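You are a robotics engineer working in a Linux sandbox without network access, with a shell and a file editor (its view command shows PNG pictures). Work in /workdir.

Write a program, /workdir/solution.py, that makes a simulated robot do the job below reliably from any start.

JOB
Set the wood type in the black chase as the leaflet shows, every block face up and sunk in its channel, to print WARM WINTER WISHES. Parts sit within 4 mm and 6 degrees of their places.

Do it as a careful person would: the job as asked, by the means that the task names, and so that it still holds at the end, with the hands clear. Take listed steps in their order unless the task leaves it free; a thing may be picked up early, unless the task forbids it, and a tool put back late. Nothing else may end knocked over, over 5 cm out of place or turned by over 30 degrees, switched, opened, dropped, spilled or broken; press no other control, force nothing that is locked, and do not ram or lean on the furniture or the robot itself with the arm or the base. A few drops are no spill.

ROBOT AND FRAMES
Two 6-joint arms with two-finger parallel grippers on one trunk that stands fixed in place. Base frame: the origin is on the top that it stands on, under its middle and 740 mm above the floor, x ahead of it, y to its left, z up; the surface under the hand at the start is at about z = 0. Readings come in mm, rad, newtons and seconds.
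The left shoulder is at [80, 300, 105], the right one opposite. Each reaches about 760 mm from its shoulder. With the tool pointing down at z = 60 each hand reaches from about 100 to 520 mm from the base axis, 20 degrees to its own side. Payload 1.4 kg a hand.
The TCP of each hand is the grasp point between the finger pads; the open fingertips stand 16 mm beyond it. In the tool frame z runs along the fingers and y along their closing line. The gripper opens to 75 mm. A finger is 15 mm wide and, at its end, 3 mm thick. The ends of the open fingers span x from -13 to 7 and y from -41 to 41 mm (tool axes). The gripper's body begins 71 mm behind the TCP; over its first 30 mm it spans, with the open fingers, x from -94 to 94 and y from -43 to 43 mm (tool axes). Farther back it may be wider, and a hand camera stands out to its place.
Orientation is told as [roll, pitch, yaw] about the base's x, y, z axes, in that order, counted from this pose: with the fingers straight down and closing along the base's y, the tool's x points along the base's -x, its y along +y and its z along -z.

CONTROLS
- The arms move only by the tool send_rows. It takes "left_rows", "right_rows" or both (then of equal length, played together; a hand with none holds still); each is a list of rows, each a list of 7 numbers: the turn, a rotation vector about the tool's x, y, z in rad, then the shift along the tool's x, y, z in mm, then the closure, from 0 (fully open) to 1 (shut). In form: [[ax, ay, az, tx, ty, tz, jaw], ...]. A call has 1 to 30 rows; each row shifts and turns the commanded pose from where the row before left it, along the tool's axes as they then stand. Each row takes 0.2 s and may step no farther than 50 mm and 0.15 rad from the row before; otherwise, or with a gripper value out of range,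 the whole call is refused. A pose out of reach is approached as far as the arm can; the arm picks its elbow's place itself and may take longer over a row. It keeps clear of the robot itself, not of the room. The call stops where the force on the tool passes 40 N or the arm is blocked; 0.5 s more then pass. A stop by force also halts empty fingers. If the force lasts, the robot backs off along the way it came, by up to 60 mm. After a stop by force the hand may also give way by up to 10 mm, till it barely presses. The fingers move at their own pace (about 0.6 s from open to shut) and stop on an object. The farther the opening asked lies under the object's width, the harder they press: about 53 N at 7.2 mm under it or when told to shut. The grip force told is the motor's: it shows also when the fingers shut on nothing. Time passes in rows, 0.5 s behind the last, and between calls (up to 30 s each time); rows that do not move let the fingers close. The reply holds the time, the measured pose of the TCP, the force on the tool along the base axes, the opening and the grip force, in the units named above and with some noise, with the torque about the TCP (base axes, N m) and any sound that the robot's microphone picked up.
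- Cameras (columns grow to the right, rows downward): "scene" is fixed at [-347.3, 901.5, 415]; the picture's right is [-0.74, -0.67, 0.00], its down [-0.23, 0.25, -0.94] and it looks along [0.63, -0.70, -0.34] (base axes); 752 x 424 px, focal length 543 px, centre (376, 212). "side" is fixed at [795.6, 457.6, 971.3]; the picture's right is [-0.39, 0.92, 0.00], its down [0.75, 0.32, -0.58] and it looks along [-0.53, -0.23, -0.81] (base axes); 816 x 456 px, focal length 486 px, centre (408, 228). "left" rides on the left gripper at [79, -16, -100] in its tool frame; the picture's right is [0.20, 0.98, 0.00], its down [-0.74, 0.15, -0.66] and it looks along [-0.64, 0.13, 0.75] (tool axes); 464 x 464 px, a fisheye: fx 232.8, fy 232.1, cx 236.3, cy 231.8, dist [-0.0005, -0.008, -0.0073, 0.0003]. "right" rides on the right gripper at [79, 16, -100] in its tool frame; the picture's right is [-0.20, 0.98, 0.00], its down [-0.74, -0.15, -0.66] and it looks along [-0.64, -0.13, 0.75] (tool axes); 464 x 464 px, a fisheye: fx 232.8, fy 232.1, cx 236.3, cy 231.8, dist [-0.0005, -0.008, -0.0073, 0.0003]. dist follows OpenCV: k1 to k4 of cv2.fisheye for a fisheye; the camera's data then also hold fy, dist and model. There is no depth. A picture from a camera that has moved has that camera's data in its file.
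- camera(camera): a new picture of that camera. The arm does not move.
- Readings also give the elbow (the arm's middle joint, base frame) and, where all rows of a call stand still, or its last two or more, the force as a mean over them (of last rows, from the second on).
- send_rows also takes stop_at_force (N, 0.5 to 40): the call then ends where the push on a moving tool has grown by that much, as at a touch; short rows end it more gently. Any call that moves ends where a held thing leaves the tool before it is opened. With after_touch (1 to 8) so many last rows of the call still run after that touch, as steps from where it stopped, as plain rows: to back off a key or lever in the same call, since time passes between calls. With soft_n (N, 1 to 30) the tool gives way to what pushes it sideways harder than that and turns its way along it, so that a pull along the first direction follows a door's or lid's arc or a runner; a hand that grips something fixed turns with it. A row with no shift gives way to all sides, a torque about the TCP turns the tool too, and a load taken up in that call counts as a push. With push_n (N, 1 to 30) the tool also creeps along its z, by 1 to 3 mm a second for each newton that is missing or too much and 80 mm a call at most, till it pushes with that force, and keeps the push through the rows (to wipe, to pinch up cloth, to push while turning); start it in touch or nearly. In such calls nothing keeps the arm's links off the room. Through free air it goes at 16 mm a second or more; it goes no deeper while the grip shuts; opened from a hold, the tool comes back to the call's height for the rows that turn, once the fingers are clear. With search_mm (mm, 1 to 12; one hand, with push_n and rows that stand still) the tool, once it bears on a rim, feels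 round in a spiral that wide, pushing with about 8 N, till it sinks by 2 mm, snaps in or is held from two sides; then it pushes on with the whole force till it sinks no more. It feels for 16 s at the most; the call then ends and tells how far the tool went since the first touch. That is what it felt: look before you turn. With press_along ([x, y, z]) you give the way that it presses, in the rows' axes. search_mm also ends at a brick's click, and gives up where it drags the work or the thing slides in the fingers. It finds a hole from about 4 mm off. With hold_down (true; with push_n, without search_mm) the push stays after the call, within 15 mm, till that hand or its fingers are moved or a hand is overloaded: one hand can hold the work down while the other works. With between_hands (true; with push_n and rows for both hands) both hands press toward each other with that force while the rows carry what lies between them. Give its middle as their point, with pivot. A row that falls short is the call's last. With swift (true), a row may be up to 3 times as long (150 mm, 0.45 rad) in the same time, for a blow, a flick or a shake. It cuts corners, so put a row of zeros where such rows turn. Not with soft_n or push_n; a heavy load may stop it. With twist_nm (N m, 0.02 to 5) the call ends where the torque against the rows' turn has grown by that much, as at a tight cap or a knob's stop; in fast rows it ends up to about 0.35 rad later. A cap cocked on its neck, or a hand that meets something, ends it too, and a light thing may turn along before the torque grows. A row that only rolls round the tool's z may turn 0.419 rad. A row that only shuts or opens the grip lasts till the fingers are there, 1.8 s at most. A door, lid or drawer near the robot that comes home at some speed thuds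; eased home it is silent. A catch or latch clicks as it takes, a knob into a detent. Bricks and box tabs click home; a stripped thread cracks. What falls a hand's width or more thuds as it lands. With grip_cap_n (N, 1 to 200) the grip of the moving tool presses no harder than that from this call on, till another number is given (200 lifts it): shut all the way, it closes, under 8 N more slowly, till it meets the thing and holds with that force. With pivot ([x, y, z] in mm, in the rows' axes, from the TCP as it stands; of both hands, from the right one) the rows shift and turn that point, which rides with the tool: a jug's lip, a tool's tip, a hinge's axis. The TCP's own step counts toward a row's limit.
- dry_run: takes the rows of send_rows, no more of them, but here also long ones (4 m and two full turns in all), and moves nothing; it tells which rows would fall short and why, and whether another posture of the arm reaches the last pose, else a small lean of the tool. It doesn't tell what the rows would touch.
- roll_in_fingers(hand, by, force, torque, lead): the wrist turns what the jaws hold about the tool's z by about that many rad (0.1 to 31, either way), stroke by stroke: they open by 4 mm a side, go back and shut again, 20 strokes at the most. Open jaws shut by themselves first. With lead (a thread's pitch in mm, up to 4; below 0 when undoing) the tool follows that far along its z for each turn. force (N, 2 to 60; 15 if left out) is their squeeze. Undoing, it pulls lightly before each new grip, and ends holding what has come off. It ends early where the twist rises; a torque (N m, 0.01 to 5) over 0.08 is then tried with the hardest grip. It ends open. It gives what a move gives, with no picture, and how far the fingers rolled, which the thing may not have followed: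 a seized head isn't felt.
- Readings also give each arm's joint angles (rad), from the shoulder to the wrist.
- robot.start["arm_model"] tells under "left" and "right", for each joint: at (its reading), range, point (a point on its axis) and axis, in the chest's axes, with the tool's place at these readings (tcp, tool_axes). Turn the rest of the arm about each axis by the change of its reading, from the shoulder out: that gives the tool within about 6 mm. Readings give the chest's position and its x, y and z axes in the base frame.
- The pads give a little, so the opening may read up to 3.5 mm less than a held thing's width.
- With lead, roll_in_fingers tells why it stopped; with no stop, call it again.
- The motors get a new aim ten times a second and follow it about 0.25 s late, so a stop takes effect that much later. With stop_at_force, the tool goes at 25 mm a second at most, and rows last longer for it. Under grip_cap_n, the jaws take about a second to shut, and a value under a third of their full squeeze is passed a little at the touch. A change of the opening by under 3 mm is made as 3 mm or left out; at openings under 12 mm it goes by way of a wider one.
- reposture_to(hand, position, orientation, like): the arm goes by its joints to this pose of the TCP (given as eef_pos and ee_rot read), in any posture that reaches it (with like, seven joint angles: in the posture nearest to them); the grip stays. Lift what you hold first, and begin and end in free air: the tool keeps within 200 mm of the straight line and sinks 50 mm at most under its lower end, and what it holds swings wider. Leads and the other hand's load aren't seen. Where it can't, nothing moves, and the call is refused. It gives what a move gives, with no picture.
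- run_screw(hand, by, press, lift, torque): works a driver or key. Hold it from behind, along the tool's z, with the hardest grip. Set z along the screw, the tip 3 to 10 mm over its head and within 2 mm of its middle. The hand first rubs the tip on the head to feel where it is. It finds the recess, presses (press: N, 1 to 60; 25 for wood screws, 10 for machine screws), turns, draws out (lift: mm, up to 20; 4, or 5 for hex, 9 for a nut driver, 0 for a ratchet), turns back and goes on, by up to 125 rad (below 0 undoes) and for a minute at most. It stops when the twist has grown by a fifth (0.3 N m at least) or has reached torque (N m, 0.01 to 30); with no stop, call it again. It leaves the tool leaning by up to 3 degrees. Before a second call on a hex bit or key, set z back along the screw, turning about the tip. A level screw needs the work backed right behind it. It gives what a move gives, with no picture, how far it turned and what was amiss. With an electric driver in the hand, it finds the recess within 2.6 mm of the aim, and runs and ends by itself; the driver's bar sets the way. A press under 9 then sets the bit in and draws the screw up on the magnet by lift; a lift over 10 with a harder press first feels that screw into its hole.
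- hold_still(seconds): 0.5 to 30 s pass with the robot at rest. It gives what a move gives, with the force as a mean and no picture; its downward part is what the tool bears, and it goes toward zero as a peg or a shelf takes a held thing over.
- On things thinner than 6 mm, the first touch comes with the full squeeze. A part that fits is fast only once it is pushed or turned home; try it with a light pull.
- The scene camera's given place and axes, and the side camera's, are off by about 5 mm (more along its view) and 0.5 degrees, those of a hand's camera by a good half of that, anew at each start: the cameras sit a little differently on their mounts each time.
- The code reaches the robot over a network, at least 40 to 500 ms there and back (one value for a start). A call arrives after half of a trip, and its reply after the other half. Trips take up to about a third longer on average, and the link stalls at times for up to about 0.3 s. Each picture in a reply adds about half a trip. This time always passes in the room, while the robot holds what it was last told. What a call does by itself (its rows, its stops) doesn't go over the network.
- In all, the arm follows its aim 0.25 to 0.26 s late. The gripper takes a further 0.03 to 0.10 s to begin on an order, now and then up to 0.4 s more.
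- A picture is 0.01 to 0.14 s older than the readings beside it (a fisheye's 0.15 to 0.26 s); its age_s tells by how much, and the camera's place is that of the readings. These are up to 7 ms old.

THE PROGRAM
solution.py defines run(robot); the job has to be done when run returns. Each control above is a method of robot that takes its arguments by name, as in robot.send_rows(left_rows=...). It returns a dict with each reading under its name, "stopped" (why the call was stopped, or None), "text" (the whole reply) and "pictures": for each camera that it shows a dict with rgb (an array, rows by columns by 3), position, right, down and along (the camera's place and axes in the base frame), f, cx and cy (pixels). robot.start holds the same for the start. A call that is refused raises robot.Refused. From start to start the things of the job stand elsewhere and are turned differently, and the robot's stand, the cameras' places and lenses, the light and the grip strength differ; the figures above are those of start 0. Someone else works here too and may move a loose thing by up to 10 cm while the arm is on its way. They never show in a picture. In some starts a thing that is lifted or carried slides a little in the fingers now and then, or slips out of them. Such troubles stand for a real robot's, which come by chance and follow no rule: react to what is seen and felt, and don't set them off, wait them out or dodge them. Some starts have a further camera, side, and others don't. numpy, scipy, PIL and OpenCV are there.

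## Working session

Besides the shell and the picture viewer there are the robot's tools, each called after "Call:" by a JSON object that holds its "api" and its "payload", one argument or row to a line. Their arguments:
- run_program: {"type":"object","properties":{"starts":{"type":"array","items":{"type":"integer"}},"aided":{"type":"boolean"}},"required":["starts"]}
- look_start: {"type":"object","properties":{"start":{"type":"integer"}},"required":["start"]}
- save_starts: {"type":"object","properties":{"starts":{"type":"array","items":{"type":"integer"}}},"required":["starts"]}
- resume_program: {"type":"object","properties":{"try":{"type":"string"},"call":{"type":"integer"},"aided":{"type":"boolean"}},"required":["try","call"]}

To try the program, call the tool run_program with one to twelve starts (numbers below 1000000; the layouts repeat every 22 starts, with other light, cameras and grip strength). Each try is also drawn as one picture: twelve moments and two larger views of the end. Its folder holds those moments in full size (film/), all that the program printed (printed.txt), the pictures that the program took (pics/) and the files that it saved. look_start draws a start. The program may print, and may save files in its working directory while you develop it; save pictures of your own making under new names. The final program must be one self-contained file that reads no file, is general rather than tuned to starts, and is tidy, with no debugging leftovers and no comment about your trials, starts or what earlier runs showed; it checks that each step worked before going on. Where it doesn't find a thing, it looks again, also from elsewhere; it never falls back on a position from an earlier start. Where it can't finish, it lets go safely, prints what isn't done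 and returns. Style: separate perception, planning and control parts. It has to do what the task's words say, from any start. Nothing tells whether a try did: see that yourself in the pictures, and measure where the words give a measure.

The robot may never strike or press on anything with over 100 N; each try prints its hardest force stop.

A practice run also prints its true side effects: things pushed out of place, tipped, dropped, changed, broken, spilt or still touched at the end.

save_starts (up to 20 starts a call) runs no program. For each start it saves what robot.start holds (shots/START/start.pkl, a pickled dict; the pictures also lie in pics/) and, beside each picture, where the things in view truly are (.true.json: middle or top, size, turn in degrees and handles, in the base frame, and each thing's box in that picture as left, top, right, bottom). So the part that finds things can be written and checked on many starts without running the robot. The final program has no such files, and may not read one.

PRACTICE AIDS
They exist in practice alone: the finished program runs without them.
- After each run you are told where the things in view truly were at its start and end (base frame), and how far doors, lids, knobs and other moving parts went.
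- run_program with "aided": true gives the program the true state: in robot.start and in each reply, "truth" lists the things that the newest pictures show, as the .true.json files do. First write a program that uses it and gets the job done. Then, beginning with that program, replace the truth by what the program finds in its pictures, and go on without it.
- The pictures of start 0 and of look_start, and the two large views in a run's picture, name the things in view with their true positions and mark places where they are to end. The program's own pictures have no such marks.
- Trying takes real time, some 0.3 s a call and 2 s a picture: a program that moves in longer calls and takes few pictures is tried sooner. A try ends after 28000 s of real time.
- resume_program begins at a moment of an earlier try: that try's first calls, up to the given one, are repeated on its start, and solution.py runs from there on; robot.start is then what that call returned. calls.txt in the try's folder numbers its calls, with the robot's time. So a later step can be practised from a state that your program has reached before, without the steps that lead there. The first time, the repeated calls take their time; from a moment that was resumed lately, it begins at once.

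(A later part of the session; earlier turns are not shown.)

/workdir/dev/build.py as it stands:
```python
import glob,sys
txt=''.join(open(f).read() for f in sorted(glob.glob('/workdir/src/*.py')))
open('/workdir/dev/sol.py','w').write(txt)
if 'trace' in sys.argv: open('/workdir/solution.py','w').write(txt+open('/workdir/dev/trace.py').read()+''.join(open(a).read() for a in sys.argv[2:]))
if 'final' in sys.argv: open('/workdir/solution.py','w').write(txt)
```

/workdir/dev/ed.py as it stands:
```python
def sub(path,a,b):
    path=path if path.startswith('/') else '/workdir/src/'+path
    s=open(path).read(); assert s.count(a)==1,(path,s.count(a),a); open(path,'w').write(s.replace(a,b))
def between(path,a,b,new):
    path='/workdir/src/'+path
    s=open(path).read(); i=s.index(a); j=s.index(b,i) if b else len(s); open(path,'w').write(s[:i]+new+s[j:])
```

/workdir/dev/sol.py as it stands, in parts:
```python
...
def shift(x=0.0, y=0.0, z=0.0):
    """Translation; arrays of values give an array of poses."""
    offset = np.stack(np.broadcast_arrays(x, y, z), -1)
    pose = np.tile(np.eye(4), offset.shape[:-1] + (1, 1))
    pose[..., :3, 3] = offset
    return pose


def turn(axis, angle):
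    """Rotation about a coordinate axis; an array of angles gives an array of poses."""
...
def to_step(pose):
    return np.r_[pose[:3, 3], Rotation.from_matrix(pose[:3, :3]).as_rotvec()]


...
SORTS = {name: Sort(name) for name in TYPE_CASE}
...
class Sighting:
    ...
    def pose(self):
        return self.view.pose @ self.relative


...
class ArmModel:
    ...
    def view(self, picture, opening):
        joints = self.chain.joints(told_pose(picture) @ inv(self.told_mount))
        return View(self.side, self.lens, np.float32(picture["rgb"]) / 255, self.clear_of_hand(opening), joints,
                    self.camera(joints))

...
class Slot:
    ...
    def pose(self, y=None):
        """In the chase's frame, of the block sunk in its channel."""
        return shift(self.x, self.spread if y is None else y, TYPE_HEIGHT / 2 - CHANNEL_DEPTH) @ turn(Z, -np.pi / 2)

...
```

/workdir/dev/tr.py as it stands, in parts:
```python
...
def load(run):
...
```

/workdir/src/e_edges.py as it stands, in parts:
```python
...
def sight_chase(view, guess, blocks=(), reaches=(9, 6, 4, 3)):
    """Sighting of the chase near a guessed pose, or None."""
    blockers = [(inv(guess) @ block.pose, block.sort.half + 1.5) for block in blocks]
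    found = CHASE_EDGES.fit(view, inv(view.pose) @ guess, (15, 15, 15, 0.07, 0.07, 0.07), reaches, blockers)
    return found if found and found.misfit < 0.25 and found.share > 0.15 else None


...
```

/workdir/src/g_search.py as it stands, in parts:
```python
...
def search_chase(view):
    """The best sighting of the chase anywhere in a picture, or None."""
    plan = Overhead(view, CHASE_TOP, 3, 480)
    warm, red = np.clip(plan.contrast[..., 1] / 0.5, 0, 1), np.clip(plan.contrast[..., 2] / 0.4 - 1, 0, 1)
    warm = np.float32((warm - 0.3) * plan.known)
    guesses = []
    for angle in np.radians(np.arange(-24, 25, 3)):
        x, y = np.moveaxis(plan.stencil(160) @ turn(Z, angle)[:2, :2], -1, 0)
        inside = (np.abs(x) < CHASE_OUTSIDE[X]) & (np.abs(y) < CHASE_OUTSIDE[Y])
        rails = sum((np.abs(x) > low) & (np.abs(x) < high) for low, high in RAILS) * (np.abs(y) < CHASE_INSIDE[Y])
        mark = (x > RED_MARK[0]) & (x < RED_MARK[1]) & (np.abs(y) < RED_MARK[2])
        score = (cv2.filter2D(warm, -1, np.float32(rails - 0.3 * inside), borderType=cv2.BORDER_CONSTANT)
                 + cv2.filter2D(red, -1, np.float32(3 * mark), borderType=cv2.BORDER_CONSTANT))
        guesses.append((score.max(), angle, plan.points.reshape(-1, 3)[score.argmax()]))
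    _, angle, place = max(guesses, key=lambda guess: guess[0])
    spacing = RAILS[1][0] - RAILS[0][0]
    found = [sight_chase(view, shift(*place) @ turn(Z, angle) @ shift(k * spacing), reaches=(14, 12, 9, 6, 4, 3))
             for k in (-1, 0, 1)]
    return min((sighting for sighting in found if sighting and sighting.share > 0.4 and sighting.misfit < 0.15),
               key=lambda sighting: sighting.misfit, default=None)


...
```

```bash
cd /workdir; cat src/d_fit.py src/e_edges.py; cat src/b_glyphs_tail.py; cut -c1-200 src/b_glyphs.py | head -40
```

```text
# ======================================================================================
# Perception
# ======================================================================================

class Lens:
    """The fisheye of a hand camera."""

    def __init__(self, picture):
        self.focal = np.array([picture["f"], picture["fy"]])
        self.centre = np.array([picture["cx"], picture["cy"]])
        self.distortion = np.r_[np.asarray(picture["dist"])[::-1], 1.0]
        self.size = np.array(picture["rgb"].shape[1::-1])
        offsets = (np.stack(np.meshgrid(*map(np.arange, self.size)), -1) - self.centre) / self.focal
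        angle = radius = norm(offsets, axis=-1, keepdims=True) + 1e-9
        for _ in range(5):
            angle = radius / np.polyval(self.distortion, angle ** 2)
        self.rays = np.concatenate([offsets * np.sin(angle) / radius, np.cos(angle)], -1)

    def project(self, points):
        radius = np.hypot(points[..., :1], points[..., 1:2]) + 1e-9
        angle = np.minimum(np.arctan2(radius, points[..., 2:]), 1.6)
        return points[..., :2] * (angle * np.polyval(self.distortion, angle ** 2) / radius) * self.focal + self.centre


@dataclass(eq=False)
class View:
    """A picture of a hand camera."""
    side: str
    lens: Lens
    image: np.ndarray
    clear: np.ndarray  # 1 where the picture shows the room, 0 where it shows the hand
    joints: np.ndarray  # as read
    pose: np.ndarray  # of the camera, as well as it is known

    def pixels(self, points):
        return self.lens.project((points - self.pose[:3, 3]) @ self.pose[:3, :3])

    def shows(self, points):
        return sample(self.clear, self.pixels(points)) > 0.99


def sample(image, pixels, interpolation=cv2.INTER_LINEAR):
    """The image's values at these pixels; 0 outside it."""
    flat = np.float32(pixels).reshape(-1, 2)
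    padded = np.pad(flat, ((0, 256 - len(flat) % 256), (0, 0))).reshape(-1, 256, 2)
    values = cv2.remap(image, padded, None, interpolation).reshape((-1,) + image.shape[2:])
    return values[:len(flat)].reshape(pixels.shape[:-1] + image.shape[2:])


def blur(image, sigma):
    return cv2.GaussianBlur(image, (0, 0), sigma) if sigma else image


# ---- Blocks: draw the block as the camera would see it, compare, and adjust its pose ----

BACKDROP, END, FLANK, UNDERSIDE, SHOULDER, WALL, FACE = range(7)
FINE = 4  # drawing is done this much finer than the picture
SOFTNESS = 0.7  # of the pictures, in pixels
SHADOW_WIDTH = {True: 10.0, False: 4.0}  # of the soft edges of shadows in mm, on the table and under the hand
CAREFUL = (2.5, 2.5, 1.5, 1.5, 1.5, 0.7, 0.7, 0.7, 0, 0, 0)  # added blur, round by round


class Sort:
    """One kind of block. Its frame: origin in the middle, x along the line, y to the letter's head, z face up."""

    def __init__(self, name):
        self.name = name
        self.width, ink, outlines = TYPE_CASE[name]
        self.is_border = name == "="
        self.depth = BORDER_DEPTH if self.is_border else LINE_DEPTH
        self.half = np.array([self.width, self.depth, TYPE_HEIGHT]) / 2
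        self.outlines = [np.reshape(outline, (-1, 2)) for outline in outlines]
        self.glyph = [spaced(np.insert(outline, 2, self.half[Z], 1), 9, closed=True) for outline in self.outlines]
        foot = self.half * [(1, 1, -1), (-1, 1, -1), (-1, -1, -1), (1, -1, -1)]
        top = foot + (0, 0, TYPE_HEIGHT - RELIEF)
        self.corners = np.vstack([foot, foot * (1, 1, -1)])
        faces = [(UNDERSIDE, (0, 0, -1), foot), (SHOULDER, (0, 0, 1), top)]
        for i, normal in enumerate([(0, 1, 0), (-1, 0, 0), (0, -1, 0), (1, 0, 0)]):
            faces.append((END if i % 2 else FLANK, normal, [top[i], top[i - 3], foot[i - 3], foot[i]]))
        self.faces = [(part, np.array(normal), spaced(corners, 9, closed=True)) for part, normal, corners in faces]
        self.colours = np.array([TABLE_GREY, SHADED_WOOD, SHADED_WOOD, PALE_WOOD, PALE_WOOD, SHADED_WOOD, ink])

    def draw(self, lens, pose, corner, size):
        """How much of each pixel of a window each part of the block covers; the pose is in the camera's frame."""
        def trace(points):
            return np.int32(np.round(((lens.project(carry(pose, points)) - corner + 0.5) * FINE - 0.5) * 8))

        eye = inv(pose)[:3, 3]
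        parts = np.zeros(size[::-1] * FINE, np.uint8)
        for part, normal, outline in self.faces:
            if normal @ (eye - outline[0]) > 0:
                cv2.fillPoly(parts, [trace(outline)], part, shift=3)
        if eye[Z] > self.half[Z]:
            ends = [(trace(outline - (0, 0, RELIEF)), trace(outline)) for outline in self.glyph]
            for level in (0, 0.25, 0.5, 0.75, 1):
                layer = [np.int32(low + (high - low) * level) for low, high in ends]
                cv2.fillPoly(parts, layer, FACE if level == 1 else WALL, shift=3)
        cover = [cv2.resize(cv2.compare(parts, part, cv2.CMP_EQ), tuple(size), interpolation=cv2.INTER_AREA)
                 for part in range(len(self.colours))]
        return np.dstack(cover) / np.float32(255)


SORTS = {name: Sort(name) for name in TYPE_CASE}


@dataclass
class Sighting:
    """A thing's pose in the frame of a camera."""
    view: View
    relative: np.ndarray
    covariance: np.ndarray  # of a step in the thing's frame
    misfit: float
    sort: Sort = None
    share: float = 1.0  # how much of the thing the picture shows

    @property
    def pose(self):
        return self.view.pose @ self.relative


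def compare_block(view, sort, relative, softening, on_table):
    """The block as drawn, in the colours and shade that fit best, and its difference from the picture.

    Off the table only its top is drawn, among whatever colours the picture shows round that.
    """
    outline = view.lens.project(carry(relative, np.vstack([face[2] for face in sort.faces])))
    margin = 4 + 2 * softening if on_table else 7 + 3 * softening
    corner = np.clip(outline.min(0) - margin, 0, view.lens.size).astype(int)
    size = np.clip(outline.max(0) + margin + 1, 0, view.lens.size).astype(int) - corner
    if size.min() < 8:
        return None
    window = np.s_[corner[1]:corner[1] + size[1], corner[0]:corner[0] + size[0]]
    cover = blur(sort.draw(view.lens, relative, corner, size), np.hypot(SOFTNESS, softening))
    image, clear = blur(view.image[window], softening), blur(view.clear[window], softening) > 0.9
    wanted, ground = cover[..., BACKDROP] < 0.98, 0
    if not on_table:
        around = cover[..., :SHOULDER].sum(-1, keepdims=True)
        outside = np.float32(around > 0.97) * clear[..., None]
        near = blur(outside, 1 + softening)
        ground = around * blur(image * outside, 1 + softening) / (near[..., None] + 1e-6)
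        wanted, clear = around[..., 0] < 0.9, clear & ((around[..., 0] < 0.03) | (near > 0.005))
        cover[..., :SHOULDER] = 0
    used, image = wanted & clear, image - ground
    if used.sum() < 60:
        return None
    weight, shade = np.float32(used), np.ones(used.shape + (1,), np.float32)
    reach = max(SHADOW_WIDTH[on_table] * view.lens.focal[0] / norm(relative[:3, 3]), 4 * softening)
    for _ in range(2):
        basis = (cover * shade)[used]
        weighted = basis.T * weight[used]
        colours = np.linalg.solve(weighted @ basis + 2 * np.eye(len(sort.colours)),
                                  weighted @ image[used] + 2 * sort.colours)
        flat = cover @ np.float32(colours)
        shade = ((blur(weight * (flat * image).sum(-1), reach) + 1e-3)
                 / (blur(weight * (flat * flat).sum(-1), reach) + 1e-3))[..., None]
        contrast = norm(colours[SHOULDER]) * 0.7
        difference = (flat * shade - image) / contrast
        weight = np.float32(used / (1 + (difference ** 2).sum(-1) / 0.15 ** 2))
    oddness = norm(chroma(colours) - chroma(sort.colours), axis=1)[[SHOULDER, FACE]].max()
    dullness = max(0.0, 0.7 * ink_contrast(sort.colours) - ink_contrast(colours))
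    misfit = np.sqrt((difference[used] ** 2).sum(-1).mean()) + dullness + max(0.0, oddness - 0.12)
    drawn = (flat * shade + ground) / contrast
    return drawn, difference, weight, view.lens.rays[window], misfit, used.sum() / wanted.sum()


def ink_contrast(colours):
    return norm(colours[SHOULDER] - colours[FACE]) / norm(colours[SHOULDER])


def chroma(colours):
    return colours / np.maximum(colours.sum(-1, keepdims=True), 1e-3)


def fit_block(view, sort, guess, leeway, on_table=True, rounds=CAREFUL):
    """Sighting of a block near a guessed pose, from which it may differ by the leeway (a step in its own frame)."""
    start = relative = inv(view.pose) @ guess
    prior = np.diag(1 / np.square(leeway))
    for softening in rounds:
        compared = compare_block(view, sort, relative, softening, on_table)
        if compared is None:
            return None
        drawn, difference, weight, rays, misfit, share = compared
        used = weight > 0
        eye, rays = inv(relative)[:3, 3], rays[used] @ relative[:3, :3]
        high = sort.half - (0, 0, RELIEF / 2)
        points = np.clip(eye + rays * box_crossing(eye, rays, -sort.half, high)[0][:, None], -sort.half, high)
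        flow = pixel_flow(view.lens, relative, points)
        down, right = (slope[used][..., None] for slope in np.gradient(drawn, axis=(0, 1)))
        jacobian = -(right * flow[:, None, 0] + down * flow[:, None, 1]).reshape(-1, 6)
        weighted = jacobian.T * np.repeat(weight[used], 3) / 0.15 ** 2 / (3 + 8 * softening ** 2)
        information = weighted @ jacobian
        pull = weighted @ difference[used].ravel() + prior @ to_step(inv(start) @ relative)
        relative = relative @ to_pose(-np.linalg.solve(information + prior, pull))
    return Sighting(view, relative, inv(information + prior / 100), misfit, sort, share)


def pixel_flow(lens, relative, points):
    """How the pixels of a thing's points move with a step of the thing: an array of points x 2 x 6."""
    seen = carry(relative, points)
    pixels = lens.project(seen)
    flow = np.stack([(lens.project(seen + 0.01 * axis) - pixels) / 0.01 for axis in relative[:3, :3].T], -1)
    return np.concatenate([flow, np.cross(points[:, None], flow)], -1)


# ---- The chase and the fingers: slide their known edges onto the picture's ----

DARKER, LESS_WARM, LESS_RED = (-1 / 3, -1 / 3, -1 / 3), (-1, 0, 1), (-1, 1, 0)
BRIGHTER, UNSEEN = (1 / 3, 1 / 3, 1 / 3), (0, 0, 0)


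class Edges:
    """Points on straight edges, with the change of colour that is met on stepping outward over each."""

    def __init__(self, segments, spacing):
        """A segment: start, end, outward direction, change where the wall under it shows, change where it does not."""
        rows = []
        for start, end, *rest in segments:
            start, end = np.array(start, float), np.array(end, float)
            count = max(2, round(norm(end - start) / spacing))
            rows += [(start + (end - start) * (i + 0.5) / count, (end - start) / norm(end - start), *rest)
                     for i in range(count)]
        self.points, self.along, self.outward, self.onto_wall, self.onto_ground = (
            np.array(column, float) for column in zip(*rows))

    def find(self, view, relative, reach, blockers):
        """Which points are found, at which pixels, the outward directions there, and how many were looked for."""
        eye = inv(relative)[:3, 3]
        pixels, ahead, outside = (view.lens.project(carry(relative, self.points + step))
                                  for step in (0, self.along, self.outward))
        along = (ahead - pixels) / norm(ahead - pixels, axis=1, keepdims=True)
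        across = along[:, ::-1] * (-1, 1)
        across *= np.sign(((outside - pixels) * across).sum(1, keepdims=True))
        wall_shows = ((eye - self.points) * self.outward).sum(1, keepdims=True) > 0.15 * abs(eye[Z])
        for pose, half in blockers:
            wall_shows |= box_distance(self.points + 4 * self.outward, pose, half)[:, None] < 0
        change = np.where(wall_shows, self.onto_wall, self.onto_ground)
        steps = np.arange(-reach - 1, reach + 1.1, 0.5)
        strip = (pixels[:, None, None] + across[:, None, None] * steps[:, None, None]
                 + along[:, None, None] * np.array([-1, 0, 1])[:, None])
        sought = change.any(1) & (sample(view.clear, strip).min((1, 2)) > 0.99)
        for pose, half in blockers:
            ends = carry(inv(pose), np.vstack([self.points - self.outward, eye]))
            enter, leave = box_crossing(ends[:-1], ends[-1] - ends[:-1], -half, half)
            sought &= (enter > leave) | (leave < 0)
        profile = np.einsum("psc,pc->ps", sample(view.image, strip, cv2.INTER_CUBIC).mean(2), change)
        slope = cv2.GaussianBlur(profile[:, 2:] - profile[:, :-2], (5, 1), 1)
        peak = slope.argmax(1)
        inner = np.clip(peak, 1, slope.shape[1] - 2)
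        before, top, after = (slope[np.arange(len(peak)), inner + k] for k in (-1, 0, 1))
        offset = steps[inner + 1] + 0.25 * (before - after) / np.minimum(before - 2 * top + after, -1e-9)
        found = sought & (peak == inner) & (top > 0.015)
        return found, (pixels + across * offset[:, None])[found], across[found], sought.sum()

    def fit(self, view, guess, leeway, reaches, blockers=()):
        """Sighting near a guessed pose in the camera's frame. Blockers are boxes in the thing's frame."""
        relative, prior = guess, np.diag(1 / np.square(leeway))
        for reach in reaches:
            found, pixels, across, sought = self.find(view, relative, reach, blockers)
            if found.sum() < 20:
                return None
            for _ in range(4):
                error = ((view.lens.project(carry(relative, self.points[found])) - pixels) * across).sum(1)
                jacobian = np.einsum("pk,pkj->pj", across, pixel_flow(view.lens, relative, self.points[found]))
                weighted = jacobian.T / ((reach / 6) ** 2 + error ** 2)
                information = weighted @ jacobian
                pull = weighted @ error + prior @ to_step(inv(guess) @ relative)
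                relative = relative @ to_pose(-np.linalg.solve(information + prior, pull))
        return Sighting(view, relative, inv(information + prior / 100), 1 - (np.abs(error) < 0.8).sum() / sought,
                        share=sought / len(self.points))


def chase_edges():
    segments = []
    (length, breadth), end = CHASE_OUTSIDE, CHASE_INSIDE[Y]
    near, far, half = RED_MARK
    for sign in (1, -1):
        for low, high in RAILS:
            segments += [((x, 10 - end, 0), (x, end - 10, 0), (out, 0, 0), DARKER, LESS_WARM)
                         for x, out in ((sign * low, -sign), (sign * high, sign))]
            segments += [((x, y, 0), (x + sign * 7, y, 0), (0, np.sign(y), 0), LESS_WARM, LESS_WARM)
                         for x in (sign * (low + 3), sign * (high - 10)) for y in (end, -end)]
        segments += [((near + 2, sign * half, 0), (far - 2, sign * half, 0), (0, sign, 0), LESS_RED, LESS_RED),
                     ((10 - length, sign * breadth, 0), (length - 10, sign * breadth, 0), (0, sign, 0), UNSEEN, BRIGHTER)]
    segments += [((x, 5 - half, 0), (x, half - 5, 0), (out, 0, 0), LESS_RED, LESS_RED) for x, out in ((near, -1), (far, 1))]
    return Edges(segments, 6)


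def finger_points(points, opening):
    """A finger's points in the tool's frame, for either finger."""
    return [np.add(points, (0, opening / 2, 0)) * (1, sign, 1) for sign in (1, -1)]


def finger_edges():
    segments = []
    for line, outward in ((FINGER_BACK, 1), (FINGER_HEEL, -1)):
        for points, sign in zip(finger_points(line, FULL_OPENING), (1, -1)):
            segments += [(a, b, (0, sign * outward, 0), BRIGHTER, BRIGHTER) for a, b in zip(points, points[1:])]
    return Edges(segments, 2.5)


CHASE_EDGES, FINGER_EDGES = chase_edges(), finger_edges()


def sight_chase(view, guess, blocks=(), reaches=(9, 6, 4, 3)):
    """Sighting of the chase near a guessed pose, or None."""
    blockers = [(inv(guess) @ block.pose, block.sort.half + 1.5) for block in blocks]
    found = CHASE_EDGES.fit(view, inv(view.pose) @ guess, (15, 15, 15, 0.07, 0.07, 0.07), reaches, blockers)
    return found if found and found.misfit < 0.25 and found.share > 0.15 else None


def sight_fingers(views, mount):
    """Sighting of the open fingers, which alone stay put through the pictures of a hand."""
    image = np.float32(np.percentile([view.image for view in views], 70, axis=0))
    still = View(views[0].side, views[0].lens, image, np.ones_like(views[0].clear), None, mount)
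    found = FINGER_EDGES.fit(still, inv(mount), (3, 3, 4, 0.005, 0.005, 0.005), (9, 6, 4, 3, 2))
    return found if found and found.misfit < 0.3 else None

EITHER_WAY_UP = "=*I"
NEARLY_EITHER_WAY_UP = "HNS"

# A leaflet's frame: origin in the middle of its foot, facing -x.
LEAFLET_HALF_WIDTH, LEAFLET_LENGTH, LEAFLET_LEAN, LEAFLET_FOOTING = 210.0, 305.0, 0.51, 190.0

# The bench in the chase's frame: the stretch that belongs to this job, and what stands at the next workplace.
WORKPLACE = ((-345.0, 345.0), (-570.0, 520.0))
NEXT_LEAFLET = (52.0, 698.0)
NEXT_THINGS = (((110, 275), (458, 570), 32), ((120, 265), (472, 556), 115), ((90, 220), (620, 830), 50))  # x, y, height

MAST = (((-48, 48), (-48, 48), (0, 70)), ((-30, 30), (-30, 30), (0, 900)))  # in the base frame

OTHER = {"left": "right", "right": "left"}

# The hand, in the tool's frame. A finger's points: x, distance out from its pad, z.
FINGER_BACK = ((8.0, 1.9, 12), (7.9, 4.9, -4), (8.1, 6.6, -14), (8.1, 19.1, -44))
FINGER_HEEL = ((-6.45, -0.7, 9), (-14.7, -0.7, 0), (-41.6, 1.1, -30))
FINGER_REST = ((7.5, 0, 16), (7.5, 1.5, 16), (-1, 0, 16), (-1, 1.5, 16), (8, 0, -20), (8, 25, -54), (8, 25, -66),
               (8, 0, -66), (-70, 1, -62), (-70, 25, -62))
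FULL_OPENING = 75.0
PINCH = np.array([1.0, 0.0, 11.0])  # the middle of the pads' hold on a block

# Balls that fill the left arm, as x, y, z, radius: upper arm, forearm, wrist (each in its joint's frame), hand, finger.
LINK_BALLS = {1: [(0, 0, z, 42) for z in (0, 53, 106, 159, 212, 264)],
              2: [(-60, 0, z, 42) for z in (40, 90, 140, 190)] + [(-60, 0, 245, 47)],
              4: [(0, 0, -35, 38), (0, 0, 0, 36), (0, 0, 40, 36), (-52, 0, 0, 38), (-80, 0, 0, 40)]}
HAND_BALLS = ([(x, y, -82, 21) for x in (-76, -44, -12) for y in (-27, 0, 27)]
              + [(87, -17, -109, 22), (52, -10, -118, 16), (15, -4, -127, 18)])
FINGER_BALLS = [(3, 0, 11, 5), (-2, 1, -6, 10), (-4, 5, -27, 13), (-24, 2, -26, 10), (-4, 12, -52, 17), (-32, 8, -50, 16),
                (-58, 5, -55, 13), (-82, 3, -59, 11)]
# The type as seen from above: width, ink, and the outlines of the face as x, y, x, y, ...
TYPE_CASE = {
    "=": (190, GREEN, [np.add(((-7.20, 0), (0, 6.40), (7.20, 0), (0, -6.40)), (17.00 * k, 0)) for k in range(-5, 6)]),
    "*": (22, RED, [(0, 15.4, 2.6, 3.5, 10, 0, 2.6, -3.5, 0, -15.4, -2.6, -3.5, -10, 0, -2.6, 3.5)]),
    "A": (30, BLACK, [(-6.3, 15.5, 6.3, 15.5, 12.4, -9.5, 13.9, -9.5, 13.9, -15.5, 1.4, -15.5, 1.4, -9.5, 3.4, -9.5,
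          2.8, -6, -2.2, -6, -2.6, -9.5, -0.6, -9.5, -0.6, -15.5, -13.9, -15.5, -13.9, -9.5, -12.6, -9.5), (0.5, 7,
          2.1, -1.5, -1.2, -1.5)]),
    "E": (26, BLACK, [(-12.2, 15.5, 12.2, 15.5, 12.2, 9.5, 10.2, 9.5, 10.2, -9.5, 12.2, -9.5, 12.2, -15.5, -12.2,
          -15.5, -12.2, -2.6, -4.4, -2.6, -4, -8.5, 0.2, -8.5, 0.2, -2.4, -3, -2, -3, 2.8, 0.2, 3.2, 0.2, 8.5, -4,
          8.5, -4.4, 3.6, -12.2, 3.6)]),
    "H": (31, BLACK, [(2.5, 2.7, 2.5, 9.5, 0.7, 9.5, 0.7, 15.5, 14.6, 15.5, 14.6, 9.5, 12.6, 9.5, 12.6, -9.5, 14.6,
          -9.5, 14.6, -15.5, 0.7, -15.5, 0.7, -9.5, 2.5, -9.5, 2.5, -3.2, -2.5, -3.2, -2.5, -9.5, -0.7, -9.5, -0.7,
          -15.5, -14.6, -15.5, -14.6, -9.5, -12.6, -9.5, -12.6, 9.5, -14.6, 9.5, -14.6, 15.5, -0.7, 15.5, -0.7, 9.5,
          -2.5, 9.5, -2.5, 2.7)]),
    "I": (16, BLACK, [(7.1, 15.5, 7.1, 9.5, 5.2, 9.5, 5.2, -9.5, 7.1, -9.5, 7.1, -15.5, -7.1, -15.5, -7.1, -9.5, -5.2,
          -9.5, -5.2, 9.5, -7.1, 9.5, -7.1, 15.5)]),
    "M": (41, BLACK, [(-19.8, 15.5, -4.6, 15.5, -0.3, 4.5, 3.8, 15.5, 19.8, 15.5, 19.8, 9.5, 18, 9.5, 18, -9.5, 19.8,
          -9.5, 19.8, -15.5, 8.2, -15.5, 8.2, -9.5, 9.8, -9.5, 9.5, 4, 3.2, -15.5, -1.7, -15.5, -7.8, 4, -8, -9.5,
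          -6.4, -9.5, -6.4, -15.5, -19.8, -15.5, -19.8, -9.5, -18, -9.5, -18, 9.5, -19.8, 9.5)]),
    "N": (34, BLACK, [(-16.2, 15.5, -4.6, 15.5, -4.6, 9.5, -6.2, 9.5, -6.2, 0.5, 3.4, 15.5, 16.2, 15.5, 16.2, 9.5,
          14.3, 9.5, 14.3, -9.5, 16.2, -9.5, 16.2, -15.5, 4.6, -15.5, 4.6, -9.5, 6.2, -9.5, 6.2, 1.5, -4.4, -15.5,
          -14.4, -15.5, -14.4, 9.5, -16.2, 9.5)]),
    "R": (29, BLACK, [(13.8, 15.5, 13.8, 9.5, 12, 9.5, 12, -9.5, 13.8, -9.5, 13.8, -15.5, -0.2, -15.5, -0.2, -9.5,
          1.6, -9.5, 1.6, -3, -0.8, -3, -2, -4.8, -2, -15.5, -13.8, -15.5, -13.8, -9.5, -12, -9.5, -11.3, -3.5, -8.8,
          -1, -11.2, 2, -12, 6, -11.4, 10, -9.4, 13.2, -6, 15, -3, 15.5), (1.6, 8.6, 1.6, 2.6, -1, 2.8, -2, 4.5, -2,
          7, -1, 8.4)]),
    "S": (25, BLACK, [(-10.5, 13.5, -5.4, 15.1, 1, 15.5, 6.2, 14.4, 9.3, 12.3, 11.5, 8, 11.6, 3.3, 10, 0.4, 8, -1.6,
          0.6, -5.6, -0.4, -7, 1.6, -7.5, 3.3, -5.6, 9.9, -6.1, 9.9, -13.1, 4.4, -15.1, -1, -15.4, -6.7, -14.1, -10.2,
          -10.6, -11.1, -6.6, -11, -3.4, -10, -0.5, -7.4, 2.2, -0.6, 5.8, 0.3, 7.4, -1.4, 7.9, -3.3, 5.7, -10.5,
          6.4)]),
    "T": (29, BLACK, [(13.5, 15.5, 13.5, 5.8, 7.4, 5.8, 7.1, 9, 5.1, 9, 5.1, -9.5, 7.3, -9.5, 7.3, -15.5, -7.3, -15.5,
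          -7.3, -9.5, -5.1, -9.5, -5.1, 9, -7.1, 9, -7.4, 5.8, -13.5, 5.8, -13.5, 15.5)]),
    "W": (44, BLACK, [(5, 15.5, 8, -1, 9.6, 9.5, 8.6, 9.5, 8.6, 15.5, 21.3, 15.5, 21.3, 9.5, 19.6, 9.5, 14.1, -15.5,
          3.7, -15.5, 0, 1.5, -3.7, -15.5, -14.1, -15.5, -19.6, 9.5, -21.3, 9.5, -21.3, 15.5, -8.6, 15.5, -8.6, 9.5,
          -9.6, 9.5, -8, -1, -5, 15.5)]),
}
```

```bash
cd /workdir/dev; cat tr.py lg.sh t8.py t9.py t1.py; ls ../runs
```

```text
import geo,pickle,glob,time
from sol import *
np.set_printoptions(linewidth=200,suppress=True,precision=2)
def load(run):
    "views by call"
    d=sorted(glob.glob(f'/workdir/runs/{run}*'),key=len)[0]; D=pickle.load(open(d+'/trace.pkl','rb'))
    V={}; models={}
    for e in D:
        if e[0]=='view':
            _,call,side,pic,op,err=e[:6]
            if side not in models:
                st=geo.start(12); m=ArmModel(side,st['pictures'][side],read_pose(st,side)); m.lens=Lens(pic); models[side]=m
            V[call]=e
    last={e[2]:e[5] for e in V.values()}
    for s,m in models.items(): m.set_errors(last[s]); m.fingers=True
    return D,models,{c:models[e[2]].view(e[3],e[4]) for c,e in V.items()}
def show(v): return (np.clip(v.image,0,1)*255).astype(np.uint8).copy()
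#!/bin/bash
# usage: lg.sh rundir [from_call] [to_call] [grep -v pattern]
awk -v a=${2:-0} -v b=${3:-99999} '($1+0>=a && $1+0<=b) || $1!~/^[0-9]+$/' $(ls -d /workdir/runs/$1* | awk "{print length, \$0}" | sort -n | head -1 | cut -d" " -f2)/log.txt | grep -v "${4:-ZZZZ}" | sed 's/np.float[0-9]*//g; s/array//g; s/  */ /g' | cut -c1-${W:-200}
from tr import *
import sys
class B_:
    def __init__(s,n,p): s.sort=SORTS[n]; s.pose=p; s.box=(p,s.sort.half)
for st in sys.argv[1:]:
    D,M,V=load('011_start'+st); R=[]
    for e in D:
        if e[0]=='chase' and e[1] in V:
            v=V[e[1]]; g=v.pose@e[3]; bl=[B_(n,v.pose@p) for n,p in e[4]]
            inside=[b for b in bl if (np.abs((inv(g)@b.pose)[:3,3])<(120,100,8)).all()]
            if len(inside)<11: continue
            f=sight_chase(v,g,bl)
            # reference from the blocks
            ref=[]
            if f:
              for b in inside:
                top=carry(b.pose,[(0,0,11.5)])
                if well_seen(v.pose,v.lens,v.clear,top,1.0)[0] and not b.sort.is_border and len(ref)<4:
                    loc=inv(g)@b.pose; x=min((55.5,0,-55.5),key=lambda x:abs(x-loc[0,3])); loc=shift(x,loc[1,3],-0.5)@turn(Z,np.sign(heading(loc))*np.pi/2)
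                    s=fit_block(v,b.sort,f.pose@loc,(4,2,4,.003,.003,.05),False)
                    if s and s.misfit<0.16: ref.append(to_step(inv(loc)@inv(f.pose)@s.pose)[[1,2]])
            R.append((e[1],len(inside),f and (round(f.misfit,2),round(f.share,2)),None if not f else to_step(inv(g)@f.pose)*[1,1,1,57,57,57],np.median(ref,0) if ref else None))
    print(st,len(R),'none',[r[0] for r in R if r[2] is None],'rms',np.sqrt(np.mean([r[3]**2 for r in R if r[2]],0)),'vs blocks',np.sqrt(np.mean([r[4]**2 for r in R if r[4] is not None],0)))
    for r in R:
        if r[2] and (r[2][0]>0.08 or (r[4] is not None and (np.abs(r[4])>(1.5,3)).any()) or (np.abs(r[3])>(4,4,4,1.5,1.5,1.5)).any()): print('   ',r[0],r[1],float(r[2][0]),float(r[2][1]),r[3].round(1),r[4])
from tr import *
import sys
class B_:
    def __init__(s,n,p): s.sort=SORTS[n]; s.pose=p; s.box=(p,s.sort.half)
D,M,V=load('011_start'+sys.argv[1]); ims=[]
for e in D:
    if e[0]=='chase' and e[1] in map(int,sys.argv[2:]):
        v=V[e[1]]; g=v.pose@e[3]; bl=[B_(n,v.pose@p) for n,p in e[4]]
        blk=[(inv(g)@b.pose,b.sort.half+1.5) for b in bl]
        f=CHASE_EDGES.fit(v,e[3],(15,15,15,.07,.07,.07),(9,6,4,3),blk); print(e[1],f and (f.misfit,f.share,to_step(inv(e[3])@f.relative)))
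        rel=f.relative if f else e[3]
        found,px,ac,n=CHASE_EDGES.find(v,rel,3,blk)
        im=cv2.resize(show(v),None,fx=1.8,fy=1.8,interpolation=cv2.INTER_CUBIC)
        P=v.lens.project(carry(rel,CHASE_EDGES.points))
        for p in P: cv2.circle(im,tuple(np.int32((p+.5)*1.8)),1,(0,0,255),-1)
        for p,q in zip(px,P[found]): cv2.circle(im,tuple(np.int32((p+.5)*1.8)),2,(0,255,0) if norm(p-q)<0.8 else (255,0,0),-1)
        ims.append(im[:640])
geo.save('a',geo.grid(ims,2))
import sys
from tr import *
run=sys.argv[1]; calls=list(map(int,sys.argv[2:]))
D,M,V=load(run)
ims=[]
for e in D:
    if e[0]=='view' and e[1] in calls:
        print(e[1],e[2])
        for t in e[6] or []:
            p=t.get('centre')
            if p and abs(p[0]-335)<140 and ('block' in t['name'] or 'chase' in t['name']) and (p[2]>13): print('   ',t['name'],p,t.get('yaw'),t.get('tilt'))
        ims.append(cv2.resize(show(V[e[1]])[60:400,60:400],None,fx=1.8,fy=1.8,interpolation=cv2.INTER_CUBIC))
geo.save('a',geo.grid(ims,2))
002_start1
003_start3
004_start3
005_start12
006_start12
007_start12
008_start17
008_start4
009_start7
010_start1
010_start12
010_start3
010_start7
011_start22
011_start23
011_start25
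011_start26
011_start30
011_start32
012_start22
013_start22
014_start32
015_start26
016_start26
```

```bash
cd /workdir/dev; python3 - <<'E'
from ed import *
sub('e_edges.py','''def sight_chase(view, guess, blocks=(), reaches=(9, 6, 4, 3)):
    """Sighting of the chase near a guessed pose, or None."""''','''def sight_chase(view, guess, blocks=(), leeway=(1, 1, 0.7, 0.003, 0.003, 0.003), reaches=(9, 6, 4, 3)):
    """Sighting of the chase near a guessed pose, or None."""''')
sub('e_edges.py','''inv(view.pose) @ guess, (15, 15, 15, 0.07, 0.07, 0.07), reaches, blockers)''','''inv(view.pose) @ guess, leeway, reaches, blockers)''')
sub('g_search.py','''    found = [sight_chase(view, shift(*place) @ turn(Z, angle) @ shift(k * spacing), reaches=(14, 12, 9, 6, 4, 3))
             for k in (-1, 0, 1)]''','''    found = [sight_chase(view, shift(*place) @ turn(Z, angle) @ shift(k * spacing), leeway=(15,) * 3 + (0.07,) * 3,
                         reaches=(14, 12, 9, 6, 4, 3)) for k in (-1, 0, 1)]''')
E
python3 build.py
cat > u1.py <<'E'
from tr import *
import sys
class B_:
    def __init__(s,n,p): s.sort=SORTS[n]; s.pose=p; s.box=(p,s.sort.half)
LW=[(15,15,15,.07,.07,.07),(2,2,1.5,.006,.006,.006),(1,1,.7,.003,.003,.003),(.5,.4,.4,.0015,.0015,.0015),(.3,.2,.2,.001,.001,.001)]
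for st in sys.argv[1:]:
    D,M,V=load('011_start'+st); R=[]
    for e in D:
        if e[0]=='chase' and e[1] in V:
            v=V[e[1]]; g=v.pose@e[3]; bl=[B_(n,v.pose@p) for n,p in e[4]]
            inside=[b for b in bl if (np.abs((inv(g)@b.pose)[:3,3])<(120,100,8)).all()]
            row=[]
            for lw in LW:
                f=sight_chase(v,g,bl,lw)
                row.append(np.full(7,np.nan) if f is None else np.r_[to_step(inv(g)@f.pose)*[1,1,1,57,57,57],f.misfit])
            R.append((e[1],len(inside),np.array(row)))
    for name,sel in (('few',lambda n:n<11),('full',lambda n:n>=11)):
        A=np.array([r[2] for r in R if sel(r[1])])
        if len(A)==0: continue
        print(st,name,len(A))
        for i,lw in enumerate(LW): print('   ',lw[0],'none',np.isnan(A[:,i,0]).sum(),'rms',np.sqrt(np.nanmean(A[:,i]**2,0)),'max',np.nanmax(np.abs(A[:,i]),0), 'diff to loose', np.nanmedian(np.abs(A[:,i]-A[:,0]),0)[:3])
E
python3 u1.py 26 25 23; grep -i -h "chase" ../runs/011_start26/*.txt | grep -v "^ *[0-9]" | head -5; ls ../runs/011_start26
```

```text
26 few 23
    15 none 0 rms [1.34 1.69 0.88 0.19 0.34 0.28 0.04] max [2.8  3.36 1.68 0.41 0.68 0.48 0.11] diff to loose [0. 0. 0.]
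    2 none 0 rms [1.34 1.67 0.87 0.16 0.3  0.27 0.04] max [2.79 3.36 1.56 0.38 0.61 0.47 0.11] diff to loose [0.01 0.01 0.02]
    1 none 0 rms [1.33 1.65 0.82 0.12 0.23 0.25 0.04] max [2.73 3.35 1.44 0.3  0.43 0.44 0.1 ] diff to loose [0.03 0.03 0.05]
    0.5 none 0 rms [1.28 1.44 0.74 0.07 0.12 0.19 0.06] max [2.52 3.3  1.4  0.14 0.23 0.35 0.2 ] diff to loose [0.07 0.1  0.11]
    0.3 none 3 rms [1.18 0.74 0.53 0.05 0.06 0.12 0.11] max [2.4  1.54 1.21 0.1  0.12 0.22 0.22] diff to loose [0.12 0.38 0.25]
26 full 31
    15 none 3 rms [1.08 3.82 4.23 0.91 0.57 0.75 0.09] max [ 2.4  13.98 18.    4.42  1.93  2.74  0.22] diff to loose [0. 0. 0.]
    2 none 2 rms [1.16 2.55 1.44 0.15 0.31 0.54 0.09] max [2.58 8.46 6.11 0.33 0.63 2.66 0.23] diff to loose [0.01 0.01 0.02]
    1 none 3 rms [1.18 2.05 0.87 0.11 0.24 0.2  0.09] max [2.57 3.91 2.18 0.28 0.48 0.44 0.23] diff to loose [0.04 0.03 0.07]
    0.5 none 5 rms [1.14 1.84 0.75 0.08 0.11 0.13 0.1 ] max [2.53 3.88 1.74 0.22 0.2  0.29 0.23] diff to loose [0.11 0.07 0.19]
    0.3 none 12 rms [0.97 0.87 0.54 0.05 0.05 0.07 0.14] max [2.43 1.95 1.05 0.09 0.1  0.16 0.25] diff to loose [0.14 0.14 0.48]
25 few 17
    15 none 0 rms [0.96 1.14 0.96 0.21 0.2  0.27 0.08] max [2.27 2.32 1.61 0.38 0.35 0.75 0.24] diff to loose [0. 0. 0.]
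    2 none 0 rms [0.95 1.1  0.96 0.17 0.18 0.26 0.08] max [2.26 2.05 1.61 0.37 0.33 0.72 0.24] diff to loose [0.01 0.01 0.01]
    1 none 0 rms [0.95 1.05 0.95 0.13 0.16 0.23 0.08] max [2.24 1.78 1.59 0.33 0.27 0.67 0.24] diff to loose [0.02 0.03 0.03]
    0.5 none 0 rms [0.93 0.93 0.94 0.1  0.11 0.17 0.08] max [2.2  1.67 1.55 0.23 0.18 0.45 0.24] diff to loose [0.05 0.1  0.11]
    0.3 none 1 rms [0.94 0.56 0.84 0.1  0.08 0.09 0.09] max [2.22 0.95 1.26 0.25 0.15 0.15 0.21] diff to loose [0.07 0.2  0.11]
23 few 29
    15 none 0 rms [1.12 1.23 0.9  0.15 0.22 0.22 0.04] max [3.07 2.58 1.94 0.34 0.38 0.45 0.15] diff to loose [0. 0. 0.]
    2 none 0 rms [1.12 1.22 0.9  0.12 0.2  0.21 0.04] max [3.06 2.54 1.94 0.27 0.34 0.44 0.15] diff to loose [0.   0.01 0.01]
    1 none 0 rms [1.11 1.18 0.88 0.09 0.16 0.2  0.04] max [3.01 2.42 1.94 0.2  0.26 0.42 0.14] diff to loose [0.01 0.03 0.03]
    0.5 none 0 rms [1.08 1.06 0.84 0.06 0.1  0.16 0.04] max [2.86 2.21 1.96 0.13 0.18 0.33 0.15] diff to loose [0.03 0.11 0.06]
    0.3 none 0 rms [1.01 0.72 0.7  0.06 0.06 0.11 0.08] max [2.82 1.42 1.77 0.14 0.17 0.22 0.21] diff to loose [0.07 0.24 0.16]
23 full 11
    15 none 0 rms [0.6  1.21 0.9  0.16 0.38 0.24 0.1 ] max [1.3  2.8  1.52 0.25 0.56 0.57 0.18] diff to loose [0. 0. 0.]
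    2 none 0 rms [0.61 1.21 0.88 0.12 0.33 0.23 0.1 ] max [1.31 2.85 1.44 0.21 0.49 0.56 0.16] diff to loose [0.02 0.01 0.02]
    1 none 0 rms [0.62 1.19 0.81 0.08 0.24 0.21 0.1 ] max [1.35 2.85 1.4  0.17 0.31 0.5  0.16] diff to loose [0.06 0.04 0.05]
    0.5 none 0 rms [0.62 1.1  0.69 0.06 0.11 0.16 0.11] max [1.35 2.61 1.23 0.13 0.18 0.38 0.18] diff to loose [0.12 0.11 0.17]
    0.3 none 1 rms [0.59 0.68 0.49 0.04 0.05 0.11 0.14] max [1.24 1.23 0.81 0.08 0.07 0.24 0.21] diff to loose [0.14 0.16 0.35]
calls.txt
film
film.png
log.txt
pics
printed.txt
solution.py
trace.pkl
```

```bash
cd /workdir/dev; ls -t *.py | head -12; for f in t4.py t5.py t6.py x2.py; do echo "## $f"; cat $f; done
```

```text
u1.py
sol.py
t9.py
t8.py
t7.py
r2.py
t6.py
s9.py
s8.py
s7.py
t5.py
t4.py
## t4.py
from tr import *
D,M,V=load('011_start26')
mv={e[1]:e for e in D if e[0]=='move'}
ims=[]
for r,c in (('015_start26',58),('016_start26',60)):
    p=geo.load_pic(sorted(glob.glob(f'/workdir/runs/{r}/pics/*scene.png'))[-1])
    im=cv2.resize(p['rgb'],None,fx=2,fy=2,interpolation=cv2.INTER_CUBIC)
    B=Body(M['left']); C,R=B.balls(mv[c][4])
    T=geo.cam_T(p)
    for x,rr in zip(C,R):
        uv=geo.proj(p,x)*2; d=(x-T[:3,3])@T[:3,2]
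        cv2.circle(im,tuple(np.int32(uv)),int(2*rr*p['f']/d),(255,0,0),1,cv2.LINE_AA)
    ims.append(im[60:700,100:950])
geo.save('a',geo.grid(ims,2))
class A: pass
arms={}
for s in M: a=A(); a.model=M[s]; a.joints=mv[60][4] if s=='left' else mv[49][4]; arms[s]=a
b=Bench(Sighting(V[61],inv(V[61].pose)@shift(330.6,20.9,15.7),None,0)); b.leaflet=b.chase.pose@shift(177.6,-7.6,-15.7); b.furnish()
P=Planner(arms,b)
path=P.route('left',mv[60][4],mv[63][3])
print(mv[60][4],mv[63][3],len(path))
C,R=P.bodies['left'].balls(path)
g=box_distance(C,*b.furniture[2])-R
for q,gg,t in list(zip(path,g,M['left'].tool(path)))[::4]: print(q,t[:3,3].round(),round(gg.min()),gg.argmin())
## t5.py
import geo,sys
from sol import *
ims=[]
for s,cam,side in ((0,'scene','left'),(12,'scene','left'),(4,'scene','right'),(2,'scene','right'),(0,'side','left'),(7,'scene','left')):
    st=geo.start(s)
    p=st['pictures'][cam]; p={k:(np.array(v) if isinstance(v,list) else v) for k,v in p.items()}
    m=ArmModel(side,st['pictures'][side],read_pose(st,side)); q=m.chain.joints(read_pose(st,side))
    z=3
    im=cv2.resize(np.clip(p['rgb']*1.5,0,255).astype(np.uint8),None,fx=z,fy=z,interpolation=cv2.INTER_CUBIC)
    C,R=Body(m).balls(q); T=geo.cam_T(p)
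    mask=np.zeros(im.shape[:2],np.uint8)
    for x,rr in zip(C,R):
        uv=geo.proj(p,x)*z; d=(x-T[:3,3])@T[:3,2]
        cv2.circle(mask,tuple(np.int32(uv)),int(z*rr*p['f']/d),1,-1)
    cs,_=cv2.findContours(mask,cv2.RETR_LIST,cv2.CHAIN_APPROX_NONE); cv2.drawContours(im,cs,-1,(255,0,0),2)
    c=np.int32(geo.proj(p,carry(m.tool(q),[(-44,0,-110)])[0])*z); im=np.pad(im,((300,300),(300,300),(0,0)))
    ims.append(im[max(c[1],0):max(c[1],0)+600,max(c[0]+25,0):max(c[0]+25,0)+550]); ims[-1]=cv2.resize(ims[-1],(550,600))
geo.save('a',geo.grid(ims,3))
## t6.py
from r2 import *
D,M,V=load('011_start23'); s=SORTS['I']; ims=[]
for c in (281,290,292,294):
    e=[e for e in D if e[0]=='block' and e[1]==c and e[2]=='I'][0]; v=V[c]
    if c==281: v=replace(v,clear=M[v.side].clear_of_hand(33,True))
    f=fit_block(v,s,v.pose@e[6],IN_HAND if c==281 else IN_CHASE,False)
    print(c,f.misfit,f.share,to_step(inv(e[6])@f.relative),np.sqrt(np.diag(f.covariance)))
    a,w=over(v,s,e[6],5); b,_=over(v,s,f.relative,5,win=w); o,_=over(v,s,shift(500)@f.relative,5,win=w)
    cc=compare_block(v,s,f.relative,0,False)
    d=np.hstack([cc[0]*.5,0.5+cc[1]*(cc[2]>0)[...,None]]); d=(np.clip(d,0,1)*255).astype(np.uint8); d=cv2.resize(d,a.shape[1::-1])
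    ims+=[o,a,b,d]
geo.save('a',geo.grid(ims,4))
## x2.py
import pickle
def run(robot):
    rng=np.random.default_rng(0); out=[]
    J={s:Chain(1 if s=="left" else -1).joints(read_pose(robot.start,s)) for s in OTHER}
    for n in range(700):
        side=("left","right")[n%2]; ch=Chain(1 if side=="left" else -1)
        while True:
            kind=n//2%4
            if kind==0: p=np.r_[rng.uniform(20,170),rng.uniform(-150,150)]
            elif kind==1: a=rng.uniform(-2,2); p=ch.root[:2]+rng.uniform(80,210)*np.array([np.cos(a),np.sin(a)])
            elif kind==2: p=np.r_[rng.uniform(20,250),-ch.side*rng.uniform(50,250)]
            else: p=np.r_[rng.uniform(200,480),-ch.side*rng.uniform(50,260)]
            T=shift(*p,rng.uniform(22,90))@turn(Z,rng.uniform(-np.pi,np.pi))@turn(X,rng.choice([0,0,.2,-.2]))@turn(Y,np.pi+rng.choice([0,0,0,.15,-.15,.33,-.33,.5,-.5]))
            q=ch.joints(T)
            if np.isfinite(strain(q)): break
        path=J[side]+(q-J[side])*(1-np.linspace(1,0,31)**1.8)[:,None]
        P=ch.tool(path); jaw=float(rng.choice([0,.3,.6]))
        rows=[[*np.roll(to_step(inv(a)@b),3).tolist(),jaw] for a,b in zip(P,P[1:])]
        try: r=robot.dry_run(**{side+"_rows":rows}); t=r["text"]
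        except robot.Refused as e: r={}; t="REFUSED "+str(e)
        out.append((side,path,jaw,t))
        if n<1: print({k:v for k,v in r.items()})
    pickle.dump((J,out),open("dry.pkl","wb"))
```

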